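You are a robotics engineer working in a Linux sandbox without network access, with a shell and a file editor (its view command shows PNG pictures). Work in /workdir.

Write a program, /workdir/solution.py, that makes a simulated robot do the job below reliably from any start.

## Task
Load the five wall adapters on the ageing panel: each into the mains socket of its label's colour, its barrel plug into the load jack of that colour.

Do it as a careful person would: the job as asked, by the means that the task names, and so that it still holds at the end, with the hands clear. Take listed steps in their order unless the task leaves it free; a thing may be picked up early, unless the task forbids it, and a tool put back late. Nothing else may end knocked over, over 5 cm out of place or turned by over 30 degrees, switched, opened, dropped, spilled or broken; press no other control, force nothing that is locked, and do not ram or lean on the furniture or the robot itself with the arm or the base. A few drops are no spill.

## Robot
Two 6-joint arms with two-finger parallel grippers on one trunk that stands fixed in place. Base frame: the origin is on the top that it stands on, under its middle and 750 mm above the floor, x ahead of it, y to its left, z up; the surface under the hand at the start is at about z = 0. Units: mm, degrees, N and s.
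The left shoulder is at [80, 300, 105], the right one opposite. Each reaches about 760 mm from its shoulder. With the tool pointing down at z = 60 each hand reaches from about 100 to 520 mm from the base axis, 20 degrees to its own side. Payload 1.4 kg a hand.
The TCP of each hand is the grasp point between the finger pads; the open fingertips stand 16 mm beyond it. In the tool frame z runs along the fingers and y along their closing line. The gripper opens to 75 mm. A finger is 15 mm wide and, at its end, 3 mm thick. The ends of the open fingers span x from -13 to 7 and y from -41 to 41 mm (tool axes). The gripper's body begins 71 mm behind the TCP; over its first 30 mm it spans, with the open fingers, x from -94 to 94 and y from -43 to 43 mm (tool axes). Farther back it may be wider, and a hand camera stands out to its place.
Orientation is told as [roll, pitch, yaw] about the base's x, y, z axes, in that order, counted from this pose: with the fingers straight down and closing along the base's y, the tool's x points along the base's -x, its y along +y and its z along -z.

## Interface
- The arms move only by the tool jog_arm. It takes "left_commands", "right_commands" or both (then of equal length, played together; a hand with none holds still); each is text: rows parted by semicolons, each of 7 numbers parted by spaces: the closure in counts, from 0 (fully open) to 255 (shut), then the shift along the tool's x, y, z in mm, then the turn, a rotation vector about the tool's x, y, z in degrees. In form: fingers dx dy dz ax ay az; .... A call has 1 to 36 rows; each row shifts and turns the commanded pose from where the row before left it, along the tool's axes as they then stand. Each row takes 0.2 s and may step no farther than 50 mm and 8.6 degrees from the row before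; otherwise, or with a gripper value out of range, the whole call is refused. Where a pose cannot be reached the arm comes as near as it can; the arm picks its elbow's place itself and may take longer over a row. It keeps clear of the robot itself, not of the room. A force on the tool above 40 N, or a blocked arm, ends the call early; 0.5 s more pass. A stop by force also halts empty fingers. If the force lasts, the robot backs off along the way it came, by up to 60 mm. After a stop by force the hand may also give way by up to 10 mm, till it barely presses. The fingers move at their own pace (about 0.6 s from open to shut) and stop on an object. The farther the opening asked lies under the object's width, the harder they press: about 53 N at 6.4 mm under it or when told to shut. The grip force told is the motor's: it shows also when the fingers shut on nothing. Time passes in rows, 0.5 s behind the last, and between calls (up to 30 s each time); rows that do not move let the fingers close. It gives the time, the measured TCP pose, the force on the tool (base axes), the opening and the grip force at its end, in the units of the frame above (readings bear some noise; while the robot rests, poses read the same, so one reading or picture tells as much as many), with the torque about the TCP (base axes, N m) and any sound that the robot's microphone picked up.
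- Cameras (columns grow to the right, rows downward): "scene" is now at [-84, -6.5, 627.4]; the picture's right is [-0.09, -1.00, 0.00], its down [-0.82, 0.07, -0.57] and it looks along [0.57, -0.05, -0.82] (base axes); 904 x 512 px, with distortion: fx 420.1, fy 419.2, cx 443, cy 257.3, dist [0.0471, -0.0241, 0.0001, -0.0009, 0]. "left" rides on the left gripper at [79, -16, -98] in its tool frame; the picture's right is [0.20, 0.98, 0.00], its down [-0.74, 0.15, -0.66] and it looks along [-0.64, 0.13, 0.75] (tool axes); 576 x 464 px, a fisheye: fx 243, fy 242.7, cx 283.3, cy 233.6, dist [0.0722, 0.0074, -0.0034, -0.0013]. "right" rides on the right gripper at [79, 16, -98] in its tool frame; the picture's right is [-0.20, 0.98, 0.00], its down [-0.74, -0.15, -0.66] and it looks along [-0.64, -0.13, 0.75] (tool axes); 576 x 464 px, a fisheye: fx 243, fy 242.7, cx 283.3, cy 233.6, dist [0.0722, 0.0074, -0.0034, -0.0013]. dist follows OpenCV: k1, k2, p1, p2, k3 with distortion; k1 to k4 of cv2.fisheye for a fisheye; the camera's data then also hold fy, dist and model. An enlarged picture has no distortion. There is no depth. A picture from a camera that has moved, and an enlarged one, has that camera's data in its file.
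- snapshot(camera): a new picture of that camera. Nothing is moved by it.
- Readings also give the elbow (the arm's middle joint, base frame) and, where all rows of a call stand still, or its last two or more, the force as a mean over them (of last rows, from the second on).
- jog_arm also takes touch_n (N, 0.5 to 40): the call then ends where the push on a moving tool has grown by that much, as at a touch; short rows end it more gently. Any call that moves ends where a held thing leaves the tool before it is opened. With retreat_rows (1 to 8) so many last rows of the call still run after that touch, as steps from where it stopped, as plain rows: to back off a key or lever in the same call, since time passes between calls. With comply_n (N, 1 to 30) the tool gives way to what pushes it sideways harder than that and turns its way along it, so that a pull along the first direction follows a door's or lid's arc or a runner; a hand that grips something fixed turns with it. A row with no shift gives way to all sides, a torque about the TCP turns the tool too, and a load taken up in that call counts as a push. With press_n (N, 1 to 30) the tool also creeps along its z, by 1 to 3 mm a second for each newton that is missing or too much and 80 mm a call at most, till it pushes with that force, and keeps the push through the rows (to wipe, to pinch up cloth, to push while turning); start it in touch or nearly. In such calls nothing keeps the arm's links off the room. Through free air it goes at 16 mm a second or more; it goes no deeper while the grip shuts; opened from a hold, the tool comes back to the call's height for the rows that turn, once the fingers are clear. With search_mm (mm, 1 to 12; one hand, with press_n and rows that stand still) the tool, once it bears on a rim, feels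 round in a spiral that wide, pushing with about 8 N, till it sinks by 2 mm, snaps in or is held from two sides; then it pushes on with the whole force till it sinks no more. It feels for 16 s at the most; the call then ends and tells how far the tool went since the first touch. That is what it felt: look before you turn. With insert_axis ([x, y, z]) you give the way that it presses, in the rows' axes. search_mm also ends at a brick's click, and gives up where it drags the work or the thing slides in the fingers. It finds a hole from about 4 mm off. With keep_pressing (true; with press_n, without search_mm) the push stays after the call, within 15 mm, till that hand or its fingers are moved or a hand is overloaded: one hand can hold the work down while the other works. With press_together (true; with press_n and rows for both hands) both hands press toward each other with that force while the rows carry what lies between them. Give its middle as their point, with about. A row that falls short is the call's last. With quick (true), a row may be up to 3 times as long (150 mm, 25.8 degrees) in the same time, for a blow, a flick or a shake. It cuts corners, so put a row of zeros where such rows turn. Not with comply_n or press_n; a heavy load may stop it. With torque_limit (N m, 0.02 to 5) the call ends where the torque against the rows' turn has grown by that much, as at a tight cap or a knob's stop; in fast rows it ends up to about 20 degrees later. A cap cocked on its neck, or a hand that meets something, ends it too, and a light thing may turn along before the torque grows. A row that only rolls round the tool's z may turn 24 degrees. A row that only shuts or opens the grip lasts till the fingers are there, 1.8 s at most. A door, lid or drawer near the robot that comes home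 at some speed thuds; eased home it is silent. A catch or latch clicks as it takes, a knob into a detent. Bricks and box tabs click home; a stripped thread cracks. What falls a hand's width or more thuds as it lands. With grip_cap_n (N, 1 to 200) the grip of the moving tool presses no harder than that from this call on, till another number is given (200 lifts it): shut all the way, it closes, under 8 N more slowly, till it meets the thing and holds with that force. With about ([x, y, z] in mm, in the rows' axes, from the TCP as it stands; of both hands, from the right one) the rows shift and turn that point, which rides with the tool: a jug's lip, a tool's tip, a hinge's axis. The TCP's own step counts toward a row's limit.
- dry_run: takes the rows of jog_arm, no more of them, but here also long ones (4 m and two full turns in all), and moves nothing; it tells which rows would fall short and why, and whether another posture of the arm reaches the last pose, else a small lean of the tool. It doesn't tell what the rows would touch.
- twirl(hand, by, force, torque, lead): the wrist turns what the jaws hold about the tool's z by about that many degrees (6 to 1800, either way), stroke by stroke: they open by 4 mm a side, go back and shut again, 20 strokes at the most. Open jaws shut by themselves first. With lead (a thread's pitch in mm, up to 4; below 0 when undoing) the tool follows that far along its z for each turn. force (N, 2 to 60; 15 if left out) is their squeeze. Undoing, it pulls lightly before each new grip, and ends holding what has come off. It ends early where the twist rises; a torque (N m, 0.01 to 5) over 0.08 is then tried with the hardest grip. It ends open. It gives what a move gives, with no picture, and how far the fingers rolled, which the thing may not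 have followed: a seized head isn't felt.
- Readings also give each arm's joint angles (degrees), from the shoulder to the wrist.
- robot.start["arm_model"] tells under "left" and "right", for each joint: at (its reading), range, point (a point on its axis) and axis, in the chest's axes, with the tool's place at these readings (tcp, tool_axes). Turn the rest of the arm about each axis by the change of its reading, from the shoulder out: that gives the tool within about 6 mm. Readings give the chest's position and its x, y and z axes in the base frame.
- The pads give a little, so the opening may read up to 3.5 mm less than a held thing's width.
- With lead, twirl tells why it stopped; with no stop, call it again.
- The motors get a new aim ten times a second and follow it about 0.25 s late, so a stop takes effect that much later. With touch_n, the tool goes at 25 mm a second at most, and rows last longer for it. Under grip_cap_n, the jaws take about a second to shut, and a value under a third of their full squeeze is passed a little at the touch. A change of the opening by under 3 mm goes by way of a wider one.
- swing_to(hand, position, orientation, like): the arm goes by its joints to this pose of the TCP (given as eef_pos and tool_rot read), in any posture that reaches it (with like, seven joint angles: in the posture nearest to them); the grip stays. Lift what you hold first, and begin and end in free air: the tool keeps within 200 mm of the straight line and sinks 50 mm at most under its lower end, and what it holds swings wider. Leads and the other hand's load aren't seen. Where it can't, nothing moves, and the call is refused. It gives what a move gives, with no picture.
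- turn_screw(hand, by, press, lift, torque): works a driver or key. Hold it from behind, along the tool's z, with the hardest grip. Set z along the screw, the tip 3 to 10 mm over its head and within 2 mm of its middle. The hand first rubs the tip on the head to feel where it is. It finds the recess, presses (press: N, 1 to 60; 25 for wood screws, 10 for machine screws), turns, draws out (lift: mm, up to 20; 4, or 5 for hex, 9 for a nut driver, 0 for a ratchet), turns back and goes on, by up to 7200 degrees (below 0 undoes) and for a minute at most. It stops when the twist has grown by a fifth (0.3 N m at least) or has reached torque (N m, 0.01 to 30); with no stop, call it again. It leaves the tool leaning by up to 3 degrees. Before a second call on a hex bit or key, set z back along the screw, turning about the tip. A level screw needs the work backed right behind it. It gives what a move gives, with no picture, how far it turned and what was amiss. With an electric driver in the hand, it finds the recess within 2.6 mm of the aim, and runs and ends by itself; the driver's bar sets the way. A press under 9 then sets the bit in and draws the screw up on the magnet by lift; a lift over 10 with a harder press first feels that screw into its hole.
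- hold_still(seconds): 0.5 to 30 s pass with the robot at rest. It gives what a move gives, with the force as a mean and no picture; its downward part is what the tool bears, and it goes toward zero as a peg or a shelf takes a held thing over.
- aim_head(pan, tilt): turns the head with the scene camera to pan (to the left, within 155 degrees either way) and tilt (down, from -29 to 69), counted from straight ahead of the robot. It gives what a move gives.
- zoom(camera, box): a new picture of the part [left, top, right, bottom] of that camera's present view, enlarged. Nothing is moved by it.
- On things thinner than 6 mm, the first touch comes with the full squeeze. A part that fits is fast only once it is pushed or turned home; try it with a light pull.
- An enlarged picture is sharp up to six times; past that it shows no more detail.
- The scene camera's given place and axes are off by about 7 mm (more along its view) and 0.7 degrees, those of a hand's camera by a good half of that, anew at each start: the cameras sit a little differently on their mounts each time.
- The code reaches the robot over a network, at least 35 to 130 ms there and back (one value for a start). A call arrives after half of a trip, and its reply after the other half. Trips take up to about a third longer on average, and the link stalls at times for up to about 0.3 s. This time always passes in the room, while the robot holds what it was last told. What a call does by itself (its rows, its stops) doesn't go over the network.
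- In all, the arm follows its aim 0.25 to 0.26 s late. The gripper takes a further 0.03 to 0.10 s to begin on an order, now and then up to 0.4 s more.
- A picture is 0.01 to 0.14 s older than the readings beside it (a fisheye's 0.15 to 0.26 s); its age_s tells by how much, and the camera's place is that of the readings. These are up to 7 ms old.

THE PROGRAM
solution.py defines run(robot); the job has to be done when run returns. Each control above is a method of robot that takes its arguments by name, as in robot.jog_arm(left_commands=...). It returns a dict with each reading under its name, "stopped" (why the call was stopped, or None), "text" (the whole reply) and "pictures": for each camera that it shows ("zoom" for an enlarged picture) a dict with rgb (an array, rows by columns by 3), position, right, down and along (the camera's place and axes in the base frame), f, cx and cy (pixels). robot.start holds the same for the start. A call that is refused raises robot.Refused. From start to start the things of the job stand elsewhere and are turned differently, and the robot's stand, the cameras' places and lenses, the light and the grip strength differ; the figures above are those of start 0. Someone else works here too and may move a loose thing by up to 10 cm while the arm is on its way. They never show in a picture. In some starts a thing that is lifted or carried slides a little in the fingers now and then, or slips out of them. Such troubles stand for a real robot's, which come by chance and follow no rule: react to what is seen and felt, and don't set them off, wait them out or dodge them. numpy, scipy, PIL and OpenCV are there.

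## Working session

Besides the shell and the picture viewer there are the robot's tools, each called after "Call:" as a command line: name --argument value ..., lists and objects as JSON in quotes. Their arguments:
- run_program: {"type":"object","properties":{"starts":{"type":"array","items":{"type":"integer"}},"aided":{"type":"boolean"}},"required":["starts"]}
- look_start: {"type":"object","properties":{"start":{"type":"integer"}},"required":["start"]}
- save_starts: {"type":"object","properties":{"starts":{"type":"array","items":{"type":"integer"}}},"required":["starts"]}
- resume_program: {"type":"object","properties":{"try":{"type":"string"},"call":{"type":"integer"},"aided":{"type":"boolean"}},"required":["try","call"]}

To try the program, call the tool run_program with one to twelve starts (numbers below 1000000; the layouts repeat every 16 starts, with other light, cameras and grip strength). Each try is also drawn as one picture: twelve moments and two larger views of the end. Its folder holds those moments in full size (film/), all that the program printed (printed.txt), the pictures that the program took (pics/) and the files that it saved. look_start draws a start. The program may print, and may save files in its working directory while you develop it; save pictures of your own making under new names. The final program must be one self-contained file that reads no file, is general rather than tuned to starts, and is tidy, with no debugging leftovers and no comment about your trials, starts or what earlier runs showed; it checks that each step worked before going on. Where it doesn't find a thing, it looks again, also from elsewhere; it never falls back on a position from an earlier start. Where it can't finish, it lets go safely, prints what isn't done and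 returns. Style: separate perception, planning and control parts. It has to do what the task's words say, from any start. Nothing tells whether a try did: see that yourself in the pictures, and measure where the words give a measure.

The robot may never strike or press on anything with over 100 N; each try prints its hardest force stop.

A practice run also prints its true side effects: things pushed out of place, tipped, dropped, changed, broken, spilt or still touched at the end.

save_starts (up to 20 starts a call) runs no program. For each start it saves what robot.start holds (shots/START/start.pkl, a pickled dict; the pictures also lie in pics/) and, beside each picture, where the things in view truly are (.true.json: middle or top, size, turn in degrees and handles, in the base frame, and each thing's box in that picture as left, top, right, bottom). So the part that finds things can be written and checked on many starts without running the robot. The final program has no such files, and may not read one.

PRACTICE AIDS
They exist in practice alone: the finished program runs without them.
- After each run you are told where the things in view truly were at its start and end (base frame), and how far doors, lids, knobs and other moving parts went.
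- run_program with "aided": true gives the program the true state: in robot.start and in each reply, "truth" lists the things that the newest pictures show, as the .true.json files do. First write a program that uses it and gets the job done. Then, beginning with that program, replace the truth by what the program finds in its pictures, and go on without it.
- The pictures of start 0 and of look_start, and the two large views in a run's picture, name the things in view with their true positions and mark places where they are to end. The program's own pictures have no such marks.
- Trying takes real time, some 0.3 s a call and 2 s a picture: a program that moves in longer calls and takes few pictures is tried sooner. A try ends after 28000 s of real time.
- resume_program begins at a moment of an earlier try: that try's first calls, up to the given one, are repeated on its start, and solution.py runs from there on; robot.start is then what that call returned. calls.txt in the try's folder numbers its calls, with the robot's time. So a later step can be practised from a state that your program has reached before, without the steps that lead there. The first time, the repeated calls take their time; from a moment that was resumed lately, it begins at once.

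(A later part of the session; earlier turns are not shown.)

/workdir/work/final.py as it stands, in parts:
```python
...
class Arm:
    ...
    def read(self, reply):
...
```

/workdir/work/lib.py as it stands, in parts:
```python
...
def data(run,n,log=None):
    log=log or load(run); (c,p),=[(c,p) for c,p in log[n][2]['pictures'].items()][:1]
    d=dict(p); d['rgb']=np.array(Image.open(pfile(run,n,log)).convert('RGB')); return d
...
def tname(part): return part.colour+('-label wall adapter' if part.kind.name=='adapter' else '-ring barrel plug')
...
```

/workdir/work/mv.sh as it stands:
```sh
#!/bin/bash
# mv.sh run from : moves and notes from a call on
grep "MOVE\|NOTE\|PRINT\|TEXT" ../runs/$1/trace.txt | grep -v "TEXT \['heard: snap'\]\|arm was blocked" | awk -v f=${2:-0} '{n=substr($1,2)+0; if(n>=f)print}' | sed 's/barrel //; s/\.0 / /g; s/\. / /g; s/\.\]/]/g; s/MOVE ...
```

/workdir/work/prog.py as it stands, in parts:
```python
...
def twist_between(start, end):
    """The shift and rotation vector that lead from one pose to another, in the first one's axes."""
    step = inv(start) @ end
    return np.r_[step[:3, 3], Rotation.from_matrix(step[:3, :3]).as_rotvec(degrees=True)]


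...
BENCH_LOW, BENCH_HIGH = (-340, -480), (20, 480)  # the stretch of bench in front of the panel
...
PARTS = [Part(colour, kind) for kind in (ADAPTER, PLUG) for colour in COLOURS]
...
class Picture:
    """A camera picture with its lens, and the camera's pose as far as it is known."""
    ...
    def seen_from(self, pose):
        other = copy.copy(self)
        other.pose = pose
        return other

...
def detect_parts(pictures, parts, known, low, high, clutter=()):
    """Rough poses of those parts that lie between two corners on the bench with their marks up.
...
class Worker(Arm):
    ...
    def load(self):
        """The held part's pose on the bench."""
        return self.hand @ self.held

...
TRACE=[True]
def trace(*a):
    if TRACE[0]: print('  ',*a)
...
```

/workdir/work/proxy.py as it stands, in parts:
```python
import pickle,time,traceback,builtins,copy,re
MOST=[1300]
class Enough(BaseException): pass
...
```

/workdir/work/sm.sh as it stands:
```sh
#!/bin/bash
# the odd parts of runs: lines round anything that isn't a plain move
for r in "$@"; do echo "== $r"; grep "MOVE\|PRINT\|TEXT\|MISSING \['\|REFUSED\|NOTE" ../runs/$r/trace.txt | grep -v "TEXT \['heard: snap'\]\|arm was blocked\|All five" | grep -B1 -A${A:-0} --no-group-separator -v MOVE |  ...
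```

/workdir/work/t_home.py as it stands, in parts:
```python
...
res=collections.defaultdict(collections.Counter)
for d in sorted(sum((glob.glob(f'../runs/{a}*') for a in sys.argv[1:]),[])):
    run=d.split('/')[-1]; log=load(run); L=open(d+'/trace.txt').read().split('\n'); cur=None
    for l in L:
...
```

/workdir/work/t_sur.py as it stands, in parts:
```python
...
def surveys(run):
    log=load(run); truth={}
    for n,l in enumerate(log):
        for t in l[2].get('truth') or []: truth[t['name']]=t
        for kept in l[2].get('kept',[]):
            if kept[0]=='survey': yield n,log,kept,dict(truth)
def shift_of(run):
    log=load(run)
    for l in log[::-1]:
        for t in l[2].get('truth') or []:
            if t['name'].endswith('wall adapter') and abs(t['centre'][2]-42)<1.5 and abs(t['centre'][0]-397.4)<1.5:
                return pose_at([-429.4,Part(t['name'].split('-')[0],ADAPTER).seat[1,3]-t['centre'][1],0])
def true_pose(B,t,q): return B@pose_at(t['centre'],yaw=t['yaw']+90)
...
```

```bash
cd /workdir/work; grep -H "in socket" ../runs/036_*/trace.txt ../runs/023_*{17,19,21,54,59,75}/trace.txt ../runs/01[56]*/trace.txt| awk '$NF<0.5' | sed 's/..\/runs\///; s/\/trace.txt//'; cat > t_shots.py <<'E'
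from prog import *; import prog,pickle,json,glob,sys
TRACE[0]=False; sc=[]
prog.trace=lambda *a: sc.append(a[3]) if a[0]=='detect' else None
lo=[]
for s in sorted(int(x.split('/')[-1]) for x in glob.glob('../shots/*'))[int(sys.argv[1])::2]:
    st=pickle.load(open(f'../shots/{s}/start.pkl','rb')); d=st['pictures']['scene']
    print(s,*[f"{np.median(st['pictures'][c]['rgb']):.0f}" for c in('scene','left','right')],end=' | ')
E
python3 - <<'E'
import sys; sys.path.insert(0,'/workdir/work')
import os; os.chdir('/workdir/work')
from t_sur import *
sc=[]; prog.trace=lambda *a: sc.append(a[3]) if a[0]=='detect' else None
import glob
for run in sorted(r.split('/')[-1] for r in glob.glob('../runs/036*')):
    B=shift_of(run); bad=[]; low=1
    for n,log,kept,truth in list(surveys(run))[::2]:
        ps=[Picture(data(run,i,log),kept[2]).seen_from(kept[1]) for i in(n-2,n-1,n)]
        want=[p for p in PARTS if p not in kept[3]]; sc.clear()
        got=detect_parts(ps,want,kept[3],BENCH_LOW,BENCH_HIGH,kept[4]); low=min([low]+sc)
        for q in want:
            T=true_pose(B,truth[tname(q)],q)
            if q not in got: bad.append((n,str(q),'missed')); continue
            e=twist_between(T,got[q])[[0,1,5]]
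            if norm(T[:2,3]-got[q][:2,3])>10: bad.append((n,str(q),e.round()))
    print(run,low,bad)
E
```

```text
036_start219:[771] in socket blue barrel plug -0.3 0.48
023_start17:[851] in socket blue barrel plug -0.1 0.38
023_start75:[1058] in socket blue barrel plug 7.7 0.04
015_start0:[722] in socket green barrel plug -0.2 0.42
015_start0:[722] in socket yellow barrel plug -0.3 0.48
015_start1:[729] in socket blue barrel plug -0.2 0.42
015_start11:[746] in socket yellow barrel plug 0.5 0.48
015_start11:[746] in socket blue barrel plug -0.3 0.36
016_start38:[729] in socket yellow barrel plug -0.2 0.46
016_start6:[925] in socket blue barrel plug 7.2 0.17
016_start6:[985] in socket blue barrel plug 6.3 0.15
016_start6:[1045] in socket blue barrel plug 6.5 0.15
016_start6:[1105] in socket blue barrel plug 6.2 0.15
016_start6:[1165] in socket blue barrel plug 5.8 0.19
016_start6:[1192] in socket blue barrel plug 6.7 0.17
016_start6:[1252] in socket blue barrel plug 6.8 0.17
016_start6:[1258] in socket white barrel plug 0.3 0.3
016_start6:[1267] in socket white barrel plug 9.4 0.19
036_start214 0.73 []
036_start219 0.67 []
036_start224 0.65 []
036_start229 0.85 []
036_start233 0.67 []
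036_start238 0.65 []
```

```bash
cd /workdir/work; sed -i 's/MOST=\[1300\]/MOST=[1900]/' proxy.py; python3 -c "print([s%16 for s in (310,315,326,331,305,306,308,311,312,314,316,319)])"
```

```text
[6, 11, 6, 11, 1, 2, 4, 7, 8, 10, 12, 15]
```

Call:
run_program --starts '[310,315,326,331,305,306,308,311,312,314,316,319]' --aided true

```text
start 310: the program ran to its end; ended at 831 s after 842 calls; force stops 0; side effects: none; picture: runs/037_start310/film.png
truly, at the start (base frame, mm): red-label adapter lead middle [250.0, 37.0, 4.0]; red-label wall adapter middle [336.0, 88.0, 13.0], turned -79.0 degrees; red-ring barrel plug middle [357.0, 33.0, 6.0], turned -79.0 degrees; yellow-label adapter lead middle [276.0, 249.0, 4.0]; yellow-label wall adapter middle [364.0, 295.0, 13.0], turned -82.0 degrees; yellow-ring barrel plug middle [382.0, 239.0, 6.0], turned -82.0 degrees; green-label adapter lead middle [213.0, -197.0, 4.0]; green-label wall adapter middle [306.0, -159.0, 13.0], turned -88.0 degrees; green-ring barrel plug middle [318.0, -217.0, 6.0], turned -88.0 degrees; blue-label adapter lead middle [247.0, -262.0, 4.0]; blue-label wall adapter middle [345.0, -284.0, 13.0], turned -122.0 degrees; blue-ring barrel plug middle [323.0, -338.0, 6.0], turned -122.0 degrees; white-label adapter lead middle [212.0, -52.0, 4.0]; white-label wall adapter middle [312.0, -41.0, 13.0], turned -104.0 degrees; white-ring barrel plug middle [308.0, -100.0, 6.0], turned -104.0 degrees; green terminal block middle [339.0, 443.0, 19.0], turned 0.0 degrees
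truly, at the end (base frame, mm): red-label adapter lead middle [309.0, 169.0, 21.0]; red-label wall adapter middle [397.0, 200.0, 42.0], turned -90.0 degrees; red-ring barrel plug middle [412.0, 148.0, 42.0], turned -90.0 degrees; yellow-label adapter lead middle [308.0, 60.0, 21.0]; yellow-label wall adapter middle [397.0, 86.0, 42.0], turned -90.0 degrees; yellow-ring barrel plug middle [412.0, 34.0, 42.0], turned -90.0 degrees; green-label adapter lead middle [329.0, -92.0, 20.0]; green-label wall adapter middle [397.0, -28.0, 42.0], turned -90.0 degrees; green-ring barrel plug middle [412.0, -80.0, 42.0], turned -90.0 degrees; blue-label adapter lead middle [320.0, -148.0, 13.0]; blue-label wall adapter middle [397.0, -142.0, 42.0], turned -90.0 degrees; blue-ring barrel plug middle [250.0, -260.0, 6.0], turned 167.0 degrees; white-label adapter lead middle [309.0, -277.0, 21.0]; white-label wall adapter middle [397.0, -256.0, 42.0], turned -90.0 degrees; white-ring barrel plug middle [412.0, -308.0, 42.0], turned -90.0 degrees; copper rod coil middle [275.0, 445.0, 23.0], turned -90.0 degrees
Not plugged in: blue barrel plug.
real 2056s cpu 102s calls 843

start 315: the program ran to its end; ended at 901 s after 751 calls; force stops 0; side effects: none; picture: runs/037_start315/film.png
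truly, at the start (base frame, mm): red-label adapter lead middle [201.0, 189.0, 4.0]; red-label wall adapter middle [301.0, 196.0, 13.0], turned -106.0 degrees; red-ring barrel plug middle [295.0, 137.0, 6.0], turned -106.0 degrees; yellow-label adapter lead middle [234.0, 238.0, 4.0]; yellow-label wall adapter middle [298.0, 316.0, 13.0], turned -59.0 degrees; yellow-ring barrel plug middle [336.0, 272.0, 6.0], turned -59.0 degrees; green-label adapter lead middle [232.0, -137.0, 4.0]; green-label wall adapter middle [300.0, -63.0, 13.0], turned -63.0 degrees; green-ring barrel plug middle [336.0, -110.0, 6.0], turned -63.0 degrees; blue-label adapter lead middle [246.0, -190.0, 4.0]; blue-label wall adapter middle [346.0, -186.0, 13.0], turned -107.0 degrees; blue-ring barrel plug middle [339.0, -245.0, 6.0], turned -107.0 degrees; white-label adapter lead middle [238.0, 55.0, 4.0]; white-label wall adapter middle [335.0, 79.0, 13.0], turned -96.0 degrees; white-ring barrel plug middle [340.0, 20.0, 6.0], turned -96.0 degrees; burn-in chart middle [629.0, 241.0, 94.0], turned -94.0 degrees
truly, at the end (base frame, mm): red-label adapter lead middle [342.0, 231.0, 32.0]; red-label wall adapter middle [397.0, 300.0, 42.0], turned -90.0 degrees; red-ring barrel plug middle [412.0, 248.0, 42.0], turned -90.0 degrees; yellow-label adapter lead middle [319.0, 185.0, 30.0]; yellow-label wall adapter middle [397.0, 186.0, 42.0], turned -90.0 degrees; yellow-ring barrel plug middle [412.0, 134.0, 42.0], turned 58.0 degrees; green-label adapter lead middle [326.0, 7.0, 19.0]; green-label wall adapter middle [397.0, 72.0, 42.0], turned -90.0 degrees; green-ring barrel plug middle [412.0, 20.0, 42.0], turned -90.0 degrees; blue-label adapter lead middle [339.0, -52.0, 22.0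]; blue-label wall adapter middle [397.0, -42.0, 42.0], turned -90.0 degrees; blue-ring barrel plug middle [412.0, -94.0, 42.0], turned -90.0 degrees; white-label adapter lead middle [310.0, -173.0, 20.0]; white-label wall adapter middle [398.0, -156.0, 42.0], turned -90.0 degrees; white-ring barrel plug middle [412.0, -208.0, 42.0], turned -90.0 degrees; green terminal block middle [339.0, 543.0, 19.0], turned 0.0 degrees
All five adapters and their plugs are home.
real 2128s cpu 72s calls 752

start 326: the program ran to its end; ended at 772 s after 707 calls; force stops 0; side effects: none; picture: runs/037_start326/film.png
truly, at the start (base frame, mm): red-label adapter lead middle [250.0, 37.0, 4.0]; red-label wall adapter middle [336.0, 88.0, 13.0], turned -79.0 degrees; red-ring barrel plug middle [357.0, 33.0, 6.0], turned -79.0 degrees; yellow-label adapter lead middle [276.0, 249.0, 4.0]; yellow-label wall adapter middle [364.0, 295.0, 13.0], turned -82.0 degrees; yellow-ring barrel plug middle [382.0, 239.0, 6.0], turned -82.0 degrees; green-label adapter lead middle [213.0, -197.0, 4.0]; green-label wall adapter middle [306.0, -159.0, 13.0], turned -88.0 degrees; green-ring barrel plug middle [318.0, -217.0, 6.0], turned -88.0 degrees; blue-label adapter lead middle [247.0, -262.0, 4.0]; blue-label wall adapter middle [345.0, -284.0, 13.0], turned -122.0 degrees; blue-ring barrel plug middle [323.0, -338.0, 6.0], turned -122.0 degrees; white-label adapter lead middle [212.0, -52.0, 4.0]; white-label wall adapter middle [312.0, -41.0, 13.0], turned -104.0 degrees; white-ring barrel plug middle [308.0, -100.0, 6.0], turned -104.0 degrees; green terminal block middle [339.0, 443.0, 19.0], turned 0.0 degrees
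truly, at the end (base frame, mm): red-label adapter lead middle [309.0, 169.0, 21.0]; red-label wall adapter middle [398.0, 200.0, 42.0], turned -90.0 degrees; red-ring barrel plug middle [412.0, 148.0, 42.0], turned -90.0 degrees; yellow-label adapter lead middle [308.0, 58.0, 21.0]; yellow-label wall adapter middle [398.0, 86.0, 42.0], turned -90.0 degrees; yellow-ring barrel plug middle [412.0, 34.0, 42.0], turned -90.0 degrees; green-label adapter lead middle [326.0, -91.0, 19.0]; green-label wall adapter middle [397.0, -28.0, 42.0], turned -90.0 degrees; green-ring barrel plug middle [412.0, -80.0, 42.0], turned -90.0 degrees; blue-label adapter lead middle [343.0, -146.0, 22.0]; blue-label wall adapter middle [397.0, -142.0, 42.0], turned -90.0 degrees; blue-ring barrel plug middle [412.0, -194.0, 42.0], turned -90.0 degrees; white-label adapter lead middle [309.0, -277.0, 21.0]; white-label wall adapter middle [397.0, -256.0, 42.0], turned -90.0 degrees; white-ring barrel plug middle [412.0, -308.0, 42.0], turned -90.0 degrees; copper rod coil middle [275.0, 445.0, 23.0], turned -90.0 degrees
All five adapters and their plugs are home.
real 1997s cpu 68s calls 708

start 331: the program ran to its end; ended at 839 s after 757 calls; force stops 0; side effects: none; picture: runs/037_start331/film.png
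truly, at the start (base frame, mm): red-label adapter lead middle [201.0, 189.0, 4.0]; red-label wall adapter middle [301.0, 196.0, 13.0], turned -106.0 degrees; red-ring barrel plug middle [295.0, 137.0, 6.0], turned -106.0 degrees; yellow-label adapter lead middle [234.0, 238.0, 4.0]; yellow-label wall adapter middle [298.0, 316.0, 13.0], turned -59.0 degrees; yellow-ring barrel plug middle [336.0, 272.0, 6.0], turned -59.0 degrees; green-label adapter lead middle [232.0, -137.0, 4.0]; green-label wall adapter middle [300.0, -63.0, 13.0], turned -63.0 degrees; green-ring barrel plug middle [336.0, -110.0, 6.0], turned -63.0 degrees; blue-label adapter lead middle [246.0, -190.0, 4.0]; blue-label wall adapter middle [346.0, -186.0, 13.0], turned -107.0 degrees; blue-ring barrel plug middle [339.0, -245.0, 6.0], turned -107.0 degrees; white-label adapter lead middle [238.0, 55.0, 4.0]; white-label wall adapter middle [335.0, 79.0, 13.0], turned -96.0 degrees; white-ring barrel plug middle [340.0, 20.0, 6.0], turned -96.0 degrees; burn-in chart middle [629.0, 241.0, 94.0], turned -94.0 degrees
truly, at the end (base frame, mm): red-label adapter lead middle [342.0, 231.0, 32.0]; red-label wall adapter middle [397.0, 300.0, 42.0], turned -90.0 degrees; red-ring barrel plug middle [412.0, 248.0, 42.0], turned -90.0 degrees; yellow-label adapter lead middle [320.0, 185.0, 30.0]; yellow-label wall adapter middle [398.0, 186.0, 42.0], turned -90.0 degrees; yellow-ring barrel plug middle [412.0, 134.0, 42.0], turned 4.0 degrees; green-label adapter lead middle [327.0, 6.0, 20.0]; green-label wall adapter middle [397.0, 72.0, 42.0], turned -90.0 degrees; green-ring barrel plug middle [412.0, 20.0, 42.0], turned -89.0 degrees; blue-label adapter lead middle [335.0, -51.0, 22.0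]; blue-label wall adapter middle [397.0, -42.0, 42.0], turned -90.0 degrees; blue-ring barrel plug middle [412.0, -94.0, 42.0], turned -90.0 degrees; white-label adapter lead middle [315.0, -160.0, 20.0]; white-label wall adapter middle [397.0, -156.0, 42.0], turned -90.0 degrees; white-ring barrel plug middle [412.0, -208.0, 42.0], turned -90.0 degrees; copper rod coil middle [275.0, 545.0, 23.0], turned -90.0 degrees
All five adapters and their plugs are home.
real 2189s cpu 72s calls 758

start 305: the program ran to its end; ended at 744 s after 690 calls; force stops 0; side effects: none; picture: runs/037_start305/film.png
truly, at the start (base frame, mm): red-label adapter lead middle [214.0, 111.0, 4.0]; red-label wall adapter middle [300.0, 163.0, 13.0], turned -78.0 degrees; red-ring barrel plug middle [321.0, 108.0, 6.0], turned -78.0 degrees; yellow-label adapter lead middle [211.0, 307.0, 4.0]; yellow-label wall adapter middle [307.0, 275.0, 13.0], turned -128.0 degrees; yellow-ring barrel plug middle [279.0, 223.0, 6.0], turned -128.0 degrees; green-label adapter lead middle [227.0, -128.0, 4.0]; green-label wall adapter middle [324.0, -106.0, 13.0], turned -97.0 degrees; green-ring barrel plug middle [328.0, -164.0, 6.0], turned -97.0 degrees; blue-label adapter lead middle [264.0, -337.0, 4.0]; blue-label wall adapter middle [329.0, -261.0, 13.0], turned -61.0 degrees; blue-ring barrel plug middle [367.0, -307.0, 6.0], turned -61.0 degrees; white-label adapter lead middle [233.0, -8.0, 4.0]; white-label wall adapter middle [323.0, 35.0, 13.0], turned -84.0 degrees; white-ring barrel plug middle [339.0, -21.0, 6.0], turned -84.0 degrees; green terminal block middle [339.0, 493.0, 19.0], turned 0.0 degrees
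truly, at the end (base frame, mm): red-label adapter lead middle [309.0, 219.0, 21.0]; red-label wall adapter middle [398.0, 250.0, 42.0], turned -90.0 degrees; red-ring barrel plug middle [412.0, 198.0, 42.0], turned -89.0 degrees; yellow-label adapter lead middle [308.0, 104.0, 21.0]; yellow-label wall adapter middle [397.0, 136.0, 42.0], turned -90.0 degrees; yellow-ring barrel plug middle [412.0, 84.0, 42.0], turned -90.0 degrees; green-label adapter lead middle [309.0, -9.0, 21.0]; green-label wall adapter middle [397.0, 22.0, 42.0], turned -90.0 degrees; green-ring barrel plug middle [412.0, -30.0, 42.0], turned -90.0 degrees; blue-label adapter lead middle [309.0, -128.0, 20.0]; blue-label wall adapter middle [397.0, -92.0, 42.0], turned -90.0 degrees; blue-ring barrel plug middle [412.0, -144.0, 42.0], turned -90.0 degrees; white-label adapter lead middle [308.0, -238.0, 21.0]; white-label wall adapter middle [397.0, -206.0, 42.0], turned -90.0 degrees; white-ring barrel plug middle [410.0, -258.0, 43.0], turned -90.0 degrees; green terminal block middle [339.0, 493.0, 19.0], turned 0.0 degrees
All five adapters and their plugs are home.
real 1802s cpu 66s calls 691

start 306: the program ran to its end; ended at 828 s after 713 calls; force stops 0; side effects: none; picture: runs/037_start306/film.png
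truly, at the start (base frame, mm): red-label adapter lead middle [219.0, 75.0, 4.0]; red-label wall adapter middle [274.0, 159.0, 13.0], turned -53.0 degrees; red-ring barrel plug middle [317.0, 119.0, 6.0], turned -53.0 degrees; yellow-label adapter lead middle [185.0, 324.0, 4.0]; yellow-label wall adapter middle [284.0, 310.0, 13.0], turned -117.0 degrees; yellow-ring barrel plug middle [267.0, 254.0, 6.0], turned -117.0 degrees; green-label adapter lead middle [257.0, -179.0, 4.0]; green-label wall adapter middle [339.0, -122.0, 13.0], turned -75.0 degrees; green-ring barrel plug middle [364.0, -175.0, 6.0], turned -75.0 degrees; blue-label adapter lead middle [250.0, -312.0, 4.0]; blue-label wall adapter middle [338.0, -264.0, 13.0], turned -81.0 degrees; blue-ring barrel plug middle [357.0, -320.0, 6.0], turned -81.0 degrees; white-label adapter lead middle [271.0, -9.0, 4.0]; white-label wall adapter middle [353.0, 49.0, 13.0], turned -74.0 degrees; white-ring barrel plug middle [378.0, -4.0, 6.0], turned -74.0 degrees; green terminal block middle [339.0, 493.0, 19.0], turned 0.0 degrees
truly, at the end (base frame, mm): red-label adapter lead middle [309.0, 219.0, 21.0]; red-label wall adapter middle [397.0, 250.0, 42.0], turned -90.0 degrees; red-ring barrel plug middle [412.0, 198.0, 42.0], turned -90.0 degrees; yellow-label adapter lead middle [308.0, 107.0, 21.0]; yellow-label wall adapter middle [398.0, 136.0, 42.0], turned -90.0 degrees; yellow-ring barrel plug middle [412.0, 84.0, 42.0], turned -90.0 degrees; green-label adapter lead middle [309.0, -10.0, 21.0]; green-label wall adapter middle [397.0, 22.0, 41.0], turned -90.0 degrees; green-ring barrel plug middle [412.0, -30.0, 42.0], turned -89.0 degrees; blue-label adapter lead middle [309.0, -127.0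, 20.0]; blue-label wall adapter middle [397.0, -92.0, 42.0], turned -90.0 degrees; blue-ring barrel plug middle [412.0, -144.0, 42.0], turned -90.0 degrees; white-label adapter lead middle [309.0, -235.0, 20.0]; white-label wall adapter middle [397.0, -206.0, 42.0], turned -90.0 degrees; white-ring barrel plug middle [412.0, -258.0, 42.0], turned -90.0 degrees; green terminal block middle [339.0, 493.0, 19.0], turned 0.0 degrees
All five adapters and their plugs are home.
real 1901s cpu 70s calls 714

start 308: the program ran to its end; ended at 761 s after 702 calls; force stops 0; side effects: none; picture: runs/037_start308/film.png
truly, at the start (base frame, mm): red-label adapter lead middle [217.0, 23.0, 4.0]; red-label wall adapter middle [294.0, 87.0, 13.0], turned -70.0 degrees; red-ring barrel plug middle [324.0, 36.0, 6.0], turned -70.0 degrees; yellow-label adapter lead middle [214.0, 156.0, 4.0]; yellow-label wall adapter middle [302.0, 204.0, 13.0], turned -81.0 degrees; yellow-ring barrel plug middle [321.0, 148.0, 6.0], turned -81.0 degrees; green-label adapter lead middle [193.0, -199.0, 4.0]; green-label wall adapter middle [276.0, -144.0, 13.0], turned -76.0 degrees; green-ring barrel plug middle [300.0, -198.0, 6.0], turned -76.0 degrees; blue-label adapter lead middle [190.0, -327.0, 4.0]; blue-label wall adapter middle [287.0, -304.0, 13.0], turned -97.0 degrees; blue-ring barrel plug middle [291.0, -363.0, 6.0], turned -97.0 degrees; white-label adapter lead middle [213.0, -49.0, 4.0]; white-label wall adapter middle [309.0, -22.0, 13.0], turned -94.0 degrees; white-ring barrel plug middle [316.0, -80.0, 6.0], turned -94.0 degrees; green terminal block middle [339.0, 443.0, 19.0], turned 0.0 degrees
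truly, at the end (base frame, mm): red-label adapter lead middle [309.0, 169.0, 21.0]; red-label wall adapter middle [397.0, 200.0, 42.0], turned -90.0 degrees; red-ring barrel plug middle [412.0, 148.0, 42.0], turned -90.0 degrees; yellow-label adapter lead middle [308.0, 58.0, 21.0]; yellow-label wall adapter middle [397.0, 86.0, 42.0], turned -90.0 degrees; yellow-ring barrel plug middle [412.0, 34.0, 42.0], turned -90.0 degrees; green-label adapter lead middle [309.0, -59.0, 21.0]; green-label wall adapter middle [397.0, -28.0, 42.0], turned -90.0 degrees; green-ring barrel plug middle [412.0, -80.0, 42.0], turned -90.0 degrees; blue-label adapter lead middle [309.0, -177.0, 21.0]; blue-label wall adapter middle [397.0, -142.0, 42.0], turned -90.0 degrees; blue-ring barrel plug middle [412.0, -194.0, 42.0], turned -90.0 degrees; white-label adapter lead middle [309.0, -285.0, 21.0]; white-label wall adapter middle [397.0, -256.0, 42.0], turned -90.0 degrees; white-ring barrel plug middle [412.0, -308.0, 42.0], turned -90.0 degrees; green terminal block middle [339.0, 443.0, 19.0], turned 0.0 degrees
All five adapters and their plugs are home.
real 1830s cpu 65s calls 703

start 311: the program ran to its end; ended at 755 s after 686 calls; force stops 0; side effects: none; picture: runs/037_start311/film.png
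truly, at the start (base frame, mm): red-label adapter lead middle [243.0, 110.0, 4.0]; red-label wall adapter middle [339.0, 136.0, 13.0], turned -94.0 degrees; red-ring barrel plug middle [345.0, 78.0, 6.0], turned -94.0 degrees; yellow-label adapter lead middle [219.0, 208.0, 4.0]; yellow-label wall adapter middle [302.0, 263.0, 13.0], turned -76.0 degrees; yellow-ring barrel plug middle [326.0, 209.0, 6.0], turned -76.0 degrees; green-label adapter lead middle [233.0, -175.0, 4.0]; green-label wall adapter middle [328.0, -144.0, 13.0], turned -92.0 degrees; green-ring barrel plug middle [337.0, -203.0, 6.0], turned -92.0 degrees; blue-label adapter lead middle [253.0, -328.0, 4.0]; blue-label wall adapter middle [352.0, -309.0, 13.0], turned -99.0 degrees; blue-ring barrel plug middle [353.0, -368.0, 6.0], turned -99.0 degrees; white-label adapter lead middle [262.0, -74.0, 4.0]; white-label wall adapter middle [358.0, -44.0, 13.0], turned -92.0 degrees; white-ring barrel plug middle [366.0, -102.0, 6.0], turned -92.0 degrees; green terminal block middle [339.0, 443.0, 19.0], turned 0.0 degrees
truly, at the end (base frame, mm): red-label adapter lead middle [309.0, 170.0, 21.0]; red-label wall adapter middle [397.0, 200.0, 42.0], turned -90.0 degrees; red-ring barrel plug middle [412.0, 148.0, 42.0], turned -90.0 degrees; yellow-label adapter lead middle [308.0, 57.0, 22.0]; yellow-label wall adapter middle [398.0, 86.0, 42.0], turned -90.0 degrees; yellow-ring barrel plug middle [412.0, 34.0, 42.0], turned -90.0 degrees; green-label adapter lead middle [309.0, -58.0, 21.0]; green-label wall adapter middle [397.0, -28.0, 42.0], turned -90.0 degrees; green-ring barrel plug middle [412.0, -80.0, 42.0], turned -90.0 degrees; blue-label adapter lead middle [309.0, -178.0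, 21.0]; blue-label wall adapter middle [397.0, -142.0, 42.0], turned -90.0 degrees; blue-ring barrel plug middle [412.0, -194.0, 42.0], turned -90.0 degrees; white-label adapter lead middle [309.0, -289.0, 21.0]; white-label wall adapter middle [397.0, -256.0, 42.0], turned -90.0 degrees; white-ring barrel plug middle [412.0, -308.0, 42.0], turned -90.0 degrees; copper rod coil middle [275.0, 445.0, 23.0], turned -90.0 degrees
All five adapters and their plugs are home.
real 1829s cpu 68s calls 687

start 312: the program ran to its end; ended at 790 s after 690 calls; force stops 0; side effects: none; picture: runs/037_start312/film.png
truly, at the start (base frame, mm): red-label adapter lead middle [264.0, 106.0, 4.0]; red-label wall adapter middle [360.0, 136.0, 13.0], turned -92.0 degrees; red-ring barrel plug middle [367.0, 78.0, 6.0], turned -92.0 degrees; yellow-label adapter lead middle [258.0, 229.0, 4.0]; yellow-label wall adapter middle [340.0, 288.0, 13.0], turned -74.0 degrees; yellow-ring barrel plug middle [365.0, 235.0, 6.0], turned -74.0 degrees; green-label adapter lead middle [226.0, -202.0, 4.0]; green-label wall adapter middle [311.0, -149.0, 13.0], turned -78.0 degrees; green-ring barrel plug middle [334.0, -204.0, 6.0], turned -78.0 degrees; blue-label adapter lead middle [243.0, -341.0, 4.0]; blue-label wall adapter middle [340.0, -316.0, 13.0], turned -95.0 degrees; blue-ring barrel plug middle [345.0, -374.0, 6.0], turned -95.0 degrees; white-label adapter lead middle [252.0, -94.0, 4.0]; white-label wall adapter middle [315.0, -17.0, 13.0], turned -59.0 degrees; white-ring barrel plug middle [353.0, -61.0, 6.0], turned -59.0 degrees; green terminal block middle [339.0, 443.0, 19.0], turned 0.0 degrees
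truly, at the end (base frame, mm): red-label adapter lead middle [309.0, 169.0, 21.0]; red-label wall adapter middle [398.0, 200.0, 42.0], turned -90.0 degrees; red-ring barrel plug middle [412.0, 148.0, 42.0], turned -90.0 degrees; yellow-label adapter lead middle [308.0, 55.0, 21.0]; yellow-label wall adapter middle [398.0, 86.0, 42.0], turned -90.0 degrees; yellow-ring barrel plug middle [412.0, 34.0, 42.0], turned -90.0 degrees; green-label adapter lead middle [309.0, -58.0, 21.0]; green-label wall adapter middle [397.0, -28.0, 42.0], turned -90.0 degrees; green-ring barrel plug middle [412.0, -80.0, 42.0], turned -90.0 degrees; blue-label adapter lead middle [309.0, -179.0, 21.0]; blue-label wall adapter middle [397.0, -142.0, 42.0], turned -90.0 degrees; blue-ring barrel plug middle [412.0, -194.0, 42.0], turned -90.0 degrees; white-label adapter lead middle [308.0, -287.0, 21.0]; white-label wall adapter middle [397.0, -256.0, 42.0], turned -90.0 degrees; white-ring barrel plug middle [412.0, -308.0, 42.0], turned -90.0 degrees; green terminal block middle [339.0, 443.0, 19.0], turned 0.0 degrees
All five adapters and their plugs are home.
real 1857s cpu 69s calls 691

start 314: the program ran to its end; ended at 786 s after 673 calls; force stops 0; side effects: none; picture: runs/037_start314/film.png
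truly, at the start (base frame, mm): red-label adapter lead middle [175.0, 69.0, 4.0]; red-label wall adapter middle [272.0, 93.0, 13.0], turned -96.0 degrees; red-ring barrel plug middle [276.0, 35.0, 6.0], turned -96.0 degrees; yellow-label adapter lead middle [230.0, 167.0, 3.0]; yellow-label wall adapter middle [313.0, 208.0, 13.0], turned -73.0 degrees; yellow-ring barrel plug middle [340.0, 156.0, 6.0], turned -73.0 degrees; green-label adapter lead middle [208.0, -193.0, 4.0]; green-label wall adapter middle [298.0, -149.0, 13.0], turned -84.0 degrees; green-ring barrel plug middle [314.0, -205.0, 6.0], turned -84.0 degrees; blue-label adapter lead middle [198.0, -312.0, 4.0]; blue-label wall adapter middle [297.0, -301.0, 13.0], turned -103.0 degrees; blue-ring barrel plug middle [294.0, -359.0, 6.0], turned -103.0 degrees; white-label adapter lead middle [247.0, -70.0, 4.0]; white-label wall adapter middle [339.0, -31.0, 13.0], turned -86.0 degrees; white-ring barrel plug middle [353.0, -88.0, 6.0], turned -86.0 degrees; green terminal block middle [339.0, 443.0, 19.0], turned 0.0 degrees
truly, at the end (base frame, mm): red-label adapter lead middle [309.0, 170.0, 21.0]; red-label wall adapter middle [397.0, 200.0, 42.0], turned -90.0 degrees; red-ring barrel plug middle [412.0, 148.0, 42.0], turned -90.0 degrees; yellow-label adapter lead middle [308.0, 53.0, 21.0]; yellow-label wall adapter middle [398.0, 86.0, 42.0], turned -90.0 degrees; yellow-ring barrel plug middle [412.0, 34.0, 42.0], turned -90.0 degrees; green-label adapter lead middle [309.0, -58.0, 21.0]; green-label wall adapter middle [397.0, -28.0, 42.0], turned -90.0 degrees; green-ring barrel plug middle [412.0, -80.0, 42.0], turned -90.0 degrees; blue-label adapter lead middle [310.0, -178.0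, 20.0]; blue-label wall adapter middle [397.0, -142.0, 42.0], turned -90.0 degrees; blue-ring barrel plug middle [412.0, -194.0, 42.0], turned -90.0 degrees; white-label adapter lead middle [309.0, -291.0, 21.0]; white-label wall adapter middle [398.0, -256.0, 42.0], turned -90.0 degrees; white-ring barrel plug middle [412.0, -308.0, 42.0], turned -90.0 degrees; green terminal block middle [339.0, 443.0, 19.0], turned 0.0 degrees
All five adapters and their plugs are home.
real 1812s cpu 67s calls 674

start 316: the program ran to its end; ended at 785 s after 762 calls; force stops 0; side effects: none; picture: runs/037_start316/film.png
truly, at the start (base frame, mm): red-label adapter lead middle [198.0, 34.0, 4.0]; red-label wall adapter middle [281.0, 91.0, 13.0], turned -76.0 degrees; red-ring barrel plug middle [305.0, 37.0, 6.0], turned -76.0 degrees; yellow-label adapter lead middle [255.0, 237.0, 4.0]; yellow-label wall adapter middle [352.0, 260.0, 13.0], turned -97.0 degrees; yellow-ring barrel plug middle [356.0, 201.0, 6.0], turned -97.0 degrees; green-label adapter lead middle [205.0, -197.0, 4.0]; green-label wall adapter middle [302.0, -170.0, 13.0], turned -94.0 degrees; green-ring barrel plug middle [308.0, -228.0, 6.0], turned -94.0 degrees; blue-label adapter lead middle [244.0, -314.0, 4.0]; blue-label wall adapter middle [344.0, -314.0, 13.0], turned -110.0 degrees; blue-ring barrel plug middle [334.0, -372.0, 6.0], turned -110.0 degrees; white-label adapter lead middle [245.0, -115.0, 4.0]; white-label wall adapter middle [322.0, -51.0, 13.0], turned -70.0 degrees; white-ring barrel plug middle [351.0, -102.0, 6.0], turned -70.0 degrees; green terminal block middle [339.0, 443.0, 19.0], turned 0.0 degrees
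truly, at the end (base frame, mm): red-label adapter lead middle [309.0, 169.0, 21.0]; red-label wall adapter middle [397.0, 200.0, 42.0], turned -90.0 degrees; red-ring barrel plug middle [412.0, 148.0, 42.0], turned -90.0 degrees; yellow-label adapter lead middle [309.0, 53.0, 21.0]; yellow-label wall adapter middle [397.0, 86.0, 42.0], turned -90.0 degrees; yellow-ring barrel plug middle [412.0, 34.0, 42.0], turned -90.0 degrees; green-label adapter lead middle [309.0, -59.0, 21.0]; green-label wall adapter middle [397.0, -28.0, 42.0], turned -90.0 degrees; green-ring barrel plug middle [412.0, -80.0, 42.0], turned -90.0 degrees; blue-label adapter lead middle [309.0, -178.0, 20.0]; blue-label wall adapter middle [398.0, -142.0, 42.0], turned -90.0 degrees; blue-ring barrel plug middle [412.0, -194.0, 42.0], turned -90.0 degrees; white-label adapter lead middle [309.0, -284.0, 21.0]; white-label wall adapter middle [397.0, -256.0, 42.0], turned -90.0 degrees; white-ring barrel plug middle [412.0, -308.0, 42.0], turned -90.0 degrees; green terminal block middle [339.0, 443.0, 19.0], turned 0.0 degrees
All five adapters and their plugs are home.
real 1902s cpu 84s calls 763

start 319: the program ran to its end; ended at 794 s after 713 calls; force stops 0; side effects: none; picture: runs/037_start319/film.png
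truly, at the start (base frame, mm): red-label adapter lead middle [227.0, 54.0, 4.0]; red-label wall adapter middle [311.0, 108.0, 13.0], turned -77.0 degrees; red-ring barrel plug middle [334.0, 54.0, 6.0], turned -77.0 degrees; yellow-label adapter lead middle [214.0, 189.0, 4.0]; yellow-label wall adapter middle [307.0, 226.0, 13.0], turned -88.0 degrees; yellow-ring barrel plug middle [320.0, 169.0, 6.0], turned -88.0 degrees; green-label adapter lead middle [195.0, -176.0, 4.0]; green-label wall adapter middle [286.0, -133.0, 13.0], turned -85.0 degrees; green-ring barrel plug middle [302.0, -190.0, 6.0], turned -85.0 degrees; blue-label adapter lead middle [267.0, -399.0, 4.0]; blue-label wall adapter middle [345.0, -337.0, 13.0], turned -71.0 degrees; blue-ring barrel plug middle [374.0, -388.0, 6.0], turned -71.0 degrees; white-label adapter lead middle [233.0, -18.0, 4.0]; white-label wall adapter middle [332.0, 2.0, 13.0], turned -98.0 degrees; white-ring barrel plug middle [334.0, -56.0, 6.0], turned -98.0 degrees; green terminal block middle [339.0, 443.0, 19.0], turned 0.0 degrees
truly, at the end (base frame, mm): red-label adapter lead middle [309.0, 169.0, 21.0]; red-label wall adapter middle [397.0, 200.0, 42.0], turned -90.0 degrees; red-ring barrel plug middle [412.0, 148.0, 42.0], turned -90.0 degrees; yellow-label adapter lead middle [308.0, 56.0, 21.0]; yellow-label wall adapter middle [397.0, 86.0, 42.0], turned -90.0 degrees; yellow-ring barrel plug middle [412.0, 34.0, 42.0], turned -90.0 degrees; green-label adapter lead middle [309.0, -58.0, 21.0]; green-label wall adapter middle [397.0, -28.0, 42.0], turned -90.0 degrees; green-ring barrel plug middle [412.0, -80.0, 42.0], turned -90.0 degrees; blue-label adapter lead middle [309.0, -178.0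, 21.0]; blue-label wall adapter middle [397.0, -142.0, 42.0], turned -90.0 degrees; blue-ring barrel plug middle [412.0, -194.0, 42.0], turned -90.0 degrees; white-label adapter lead middle [309.0, -287.0, 21.0]; white-label wall adapter middle [397.0, -256.0, 42.0], turned -90.0 degrees; white-ring barrel plug middle [412.0, -308.0, 42.0], turned -90.0 degrees; green terminal block middle [339.0, 443.0, 19.0], turned 0.0 degrees
All five adapters and their plugs are home.
real 1874s cpu 72s calls 714
```

```bash
cd /workdir/work; N=12 ./mv.sh 037_start310 590; grep -n "MOVE white barrel" ../runs/037_start305/trace.txt; awk '/MOVE white barrel/{f=1;next} /MOVE/{f=0} f' ../runs/037_start305/trace.txt | grep "GAP\|TEXT\|in socket\|tip"; grep "in socket white barrel" ../runs/037_start305/trace.txt; N=8 ./sm.sh 037_start{315,326,331,305,306,308,311,312,314,316,319} | grep -v "pinch\|towed"; python3 shows.py 2 400 37.310:t842@-130 37.305:t690@-180
```

```text
[602] blue adapter right [-128 -293] -56 -> [-32 -92] 0 grip 25 0 8 0 0 *
[653] blue plug right [-176 -204] -108 -> [-151 -125] -54 grip 0 -50 22 180 0 
[657] elsewhere [-173 -205 4 ] [-1 6 76]
[662] blue plug right [-173 -206] 76 -> [-109 -96] 38 grip 0 -90 22 0 0 
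[666] elsewhere [-177 -215 20] [1 68 62]
[671] blue plug right [-177 -216] 62 -> [-103 -102] 31 grip 0 -90 22 0 0 
[672] TEXT ['right hand out of reach, approached as far as the arm can: row 3 (row 3: joint 4 at its end (1 is
[672]  right arm was held up: out of reach.
[677] blue plug right [-177 -216] 62 -> [-103 -102] 31 grip 0 -90 22 0 0 
[678] TEXT ['right hand out of reach, approached as far as the arm can: row 1 (row 1: joint 4 at its end (1 is
[678]  right arm was held up: out of reach.
[842] PRINT Not plugged in: blue plug.
273:[249] MOVE white barrel plug right [-90. -22.] 10.0 -> [-120. -258.] -20.0 grip 30.0 0.0 8.0 0.0 0.0 
364:[328] MOVE white barrel plug right [-126. -246.] 20.0 -> [-17. -258.] 0.0 grip 30.0 0.0 8.0 0.0 0.0 *
[354] tip [-2.78 -0.5 2.97 0.1 -5.13 -0.07]
[357] tip [-0.18 1.39 0.94 0.04 -0.1 0.24]
[360] tip [1.2 -1.77 0.3 0.03 -0.07 -0.44]
[363] tip [-0.14 -0.22 -0.64 -0.01 0.15 0.06]
[366] GAP 5.36
[369] GAP 1.69 13 False [-1.69 0.03 2.25 -0.18 -0.48 0.13]
[372] GAP 1.72 17 False [-1.72 -0.02 2.28 -0.17 -0.26 0.16]
[375] GAP 1.81 22 False [-1.81 0.03 2.33 -0.19 -0.25 0.12]
[383] in socket white barrel plug 0.3 1.0
[383] in socket white barrel plug 0.3 1.0
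[690] in socket white barrel plug 1.1 0.91
== 037_start315
[654] blue plug right [-156 -237] -110 -> [-140 -142] -55 grip 0 -70 22 180 0 
== 037_start326
[647] blue plug right [-176 -205] -110 -> [-151 -126] -55 grip 0 -50 22 180 0 
== 037_start331
[663] blue plug right [-158 -238] -110 -> [-134 -151] -55 grip 0 -80 22 180 0 
== 037_start305
== 037_start306
[543] green plug right [-63 -167] -38 -> [-17 -30] 0 grip 35 -3 8 0 0 *
[586]  green plug hasn't stayed home.
== 037_start308
== 037_start311
== 037_start312
== 037_start314
== 037_start316
[252] white plug right [-77 -52] 26 -> [-120 -258] -20 grip 30 0 8 0 0 
[256] elsewhere [-73.58 -52.36 2.24] [5.55 -1.84 -169.31]
[310] white plug right [-74 -52] -169 -> [-100 -240] 80 grip 25 0 8 180 0 
[314] elsewhere [-77.05 -52.5 5.98] [1.03 1.01 20.02]
== 037_start319
[223] blue adapter right [-83 -289] 18 -> [-135 -320] 0 grip 25 0 8 0 0 
[239] TEXT ['stopped in row 5 (right hand): the held thing left the tool; ']
[239]  right arm was held up: stopped in row 5 (right hand): the held thing left the tool; .
[399] yellow plug left [-139 298] -8 -> [-120 84] -20 grip 30 0 8 0 0 
[431] MISSING ['yellow adapter']
[431] search yellow adapter [-140.5 359 ]
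[436] found (([-136.69, 354.65, 13.13]), ([-0.05, -0.18, 9.85]))
```

View /workdir/work/a.png

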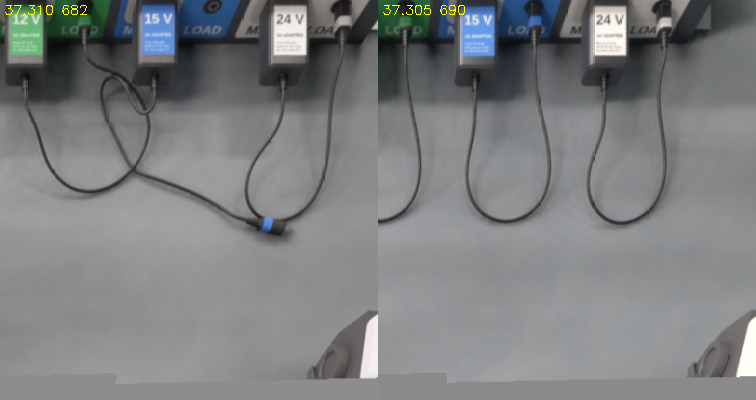

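```bash
cd /workdir/work; cat > t_snap.py <<'E'
import re,sys; from lib import *
import collections; C=collections.Counter()
for run in sorted(r.split('/')[-1] for p in('015','016','023','036','037') for r in glob.glob(f'../runs/{p}*')):
    if run.endswith('t70'): continue
    log=load(run); lines=open(f'../runs/{run}/trace.txt').read().split('\n')
    mv=[(int(l[1:l.index(']')]),l) for l in lines if ' MOVE ' in l]+[(len(log),'')]
    for (a,l),(b,_) in zip(mv,mv[1:]):
        seg=[x for x in lines if x[:1]=='[' and x[1:x.index(']')].isdigit() and a<=int(x[1:x.index(']')])<b]
        G=[x.split() for x in seg if ' GAP ' in x and len(x.split())>3]
        if not G: continue
        w=l.split(); name=w[2]+('-label wall adapter' if w[3]=='adapter' else '-ring barrel plug')
        T=[t['centre'] for i in range(a,b) for t in log[i][2].get('truth') or [] if t['name']==name][-1]
        snaps=[i for i in range(a,b) if 'snap' in log[i][2].get('text','') and log[i][0]=='jog_arm']
        C[w[3],len(snaps),G[-1][4],len(G),T[0]]+=1
        if len(snaps)!=1 or G[-1][4]!='True' or T[0] not in(397,398,412): print(run,a,w[2],w[3],T,snaps,[(g[0],g[2],g[3],g[7]) for g in G][:4])
print(sorted(C.items()))
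E
python3 t_snap.py | tr -d "'"; awk '{n=substr($1,2)+0; if((n>=654 && n<=666))print}' ../runs/037_start310/trace.txt | grep "measure\|detect"| cut -c1-90;  awk '{n=substr($1,2)+0; if((n>=253 && n<=256))print}' ../runs/037_start316/trace.txt | grep "measure\|detect"| cut -c1-90; python3 shows.py 4 250 37.310:657,666 37.316:256 37.305:366,375,383 37.308:383 37.306:586
```

```text
016_start38 689 blue barrel [410.0, -194.0, 42.0] [719] [([721], 0.09, 13, -0.12)]
016_start43 345 white barrel [411.0, -208.0, 43.0] [384] [([386], 0.5, 13, 2.33)]
016_start6 391 white barrel [333.0, -317.0, 6.0] [] [([409], 1.43, 13, 0.49), ([412], 1.7, 17, 2.5), ([415], 1.78, 22, 2.58), ([420], 1.67, 13, 1.77)]
023_start19 545 yellow barrel [411.0, 134.0, 42.0] [581] [([584], 0.72, 13, 0.28)]
037_start305 328 white barrel [410.0, -258.0, 43.0] [] [([369], 1.69, 13, 2.25), ([372], 1.72, 17, 2.28), ([375], 1.81, 22, 2.33)]
037_start306 543 green barrel [408.0, -30.0, 43.0] [] [([582], -0.53, 13, 0.99)]
[((adapter, 1, True, 1, 397.0), 151), ((adapter, 1, True, 1, 398.0), 42), ((adapter, 1, True, 2, 397.0), 1), ((barrel, 0, False, 1, 408.0), 1), ((barrel, 0, False, 3, 410.0), 1), ((barrel, 0, False, 18, 333.0), 1), ((barrel, 1, True, 1, 410.0), 1), ((barrel, 1, True, 1, 411.0), 2), ((barrel, 1, True, 1, 412.0), 172), ((barrel, 1, True, 2, 412.0), 3), ((barrel, 1, True, 3, 412.0), 9), ((barrel, 1, True, 4, 412.0), 1), ((barrel, 1, True, 9, 412.0), 1)]
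[656] detect 7 [-172.36 -205.38 102. ] 0.87
[657] measure lying 6 0.51 [-173.17 -205.66 4.9 ] [-1.7 6. 76.35] [-0.1 0.85 -0.6 -0.33 6.
[657] measure lying 84 0.46 [-174.56 -205.57 15.61] [10.03 32.84 -97.85] [0.27 2.19 10.11 
[665] detect 7 [-172.47 -205.7 96. ] 0.85
[666] measure lying 6 0.52 [-174.1 -206.14 5.76] [-0.61 3.91 76.07] [-0.26 1.67 0.26 0.07 
[666] measure lying 84 0.74 [-177.12 -215.96 20.74] [1.76 68.75 62.36] [-9.72 5.7 15.24 21
[255] detect 7 [-74.28 -56.24 10. ] 0.61
[256] measure lying 6 0.45 [-73.58 -52.36 2.24] [5.55 -1.84 -169.31] [1.36 3.7 -3.26 -2.82
[256] measure lying 84 0.38 [-68.25 -50.56 -3.46] [-5.24 -1.87 13.14] [6.93 4.55 -8.96 -5.
```

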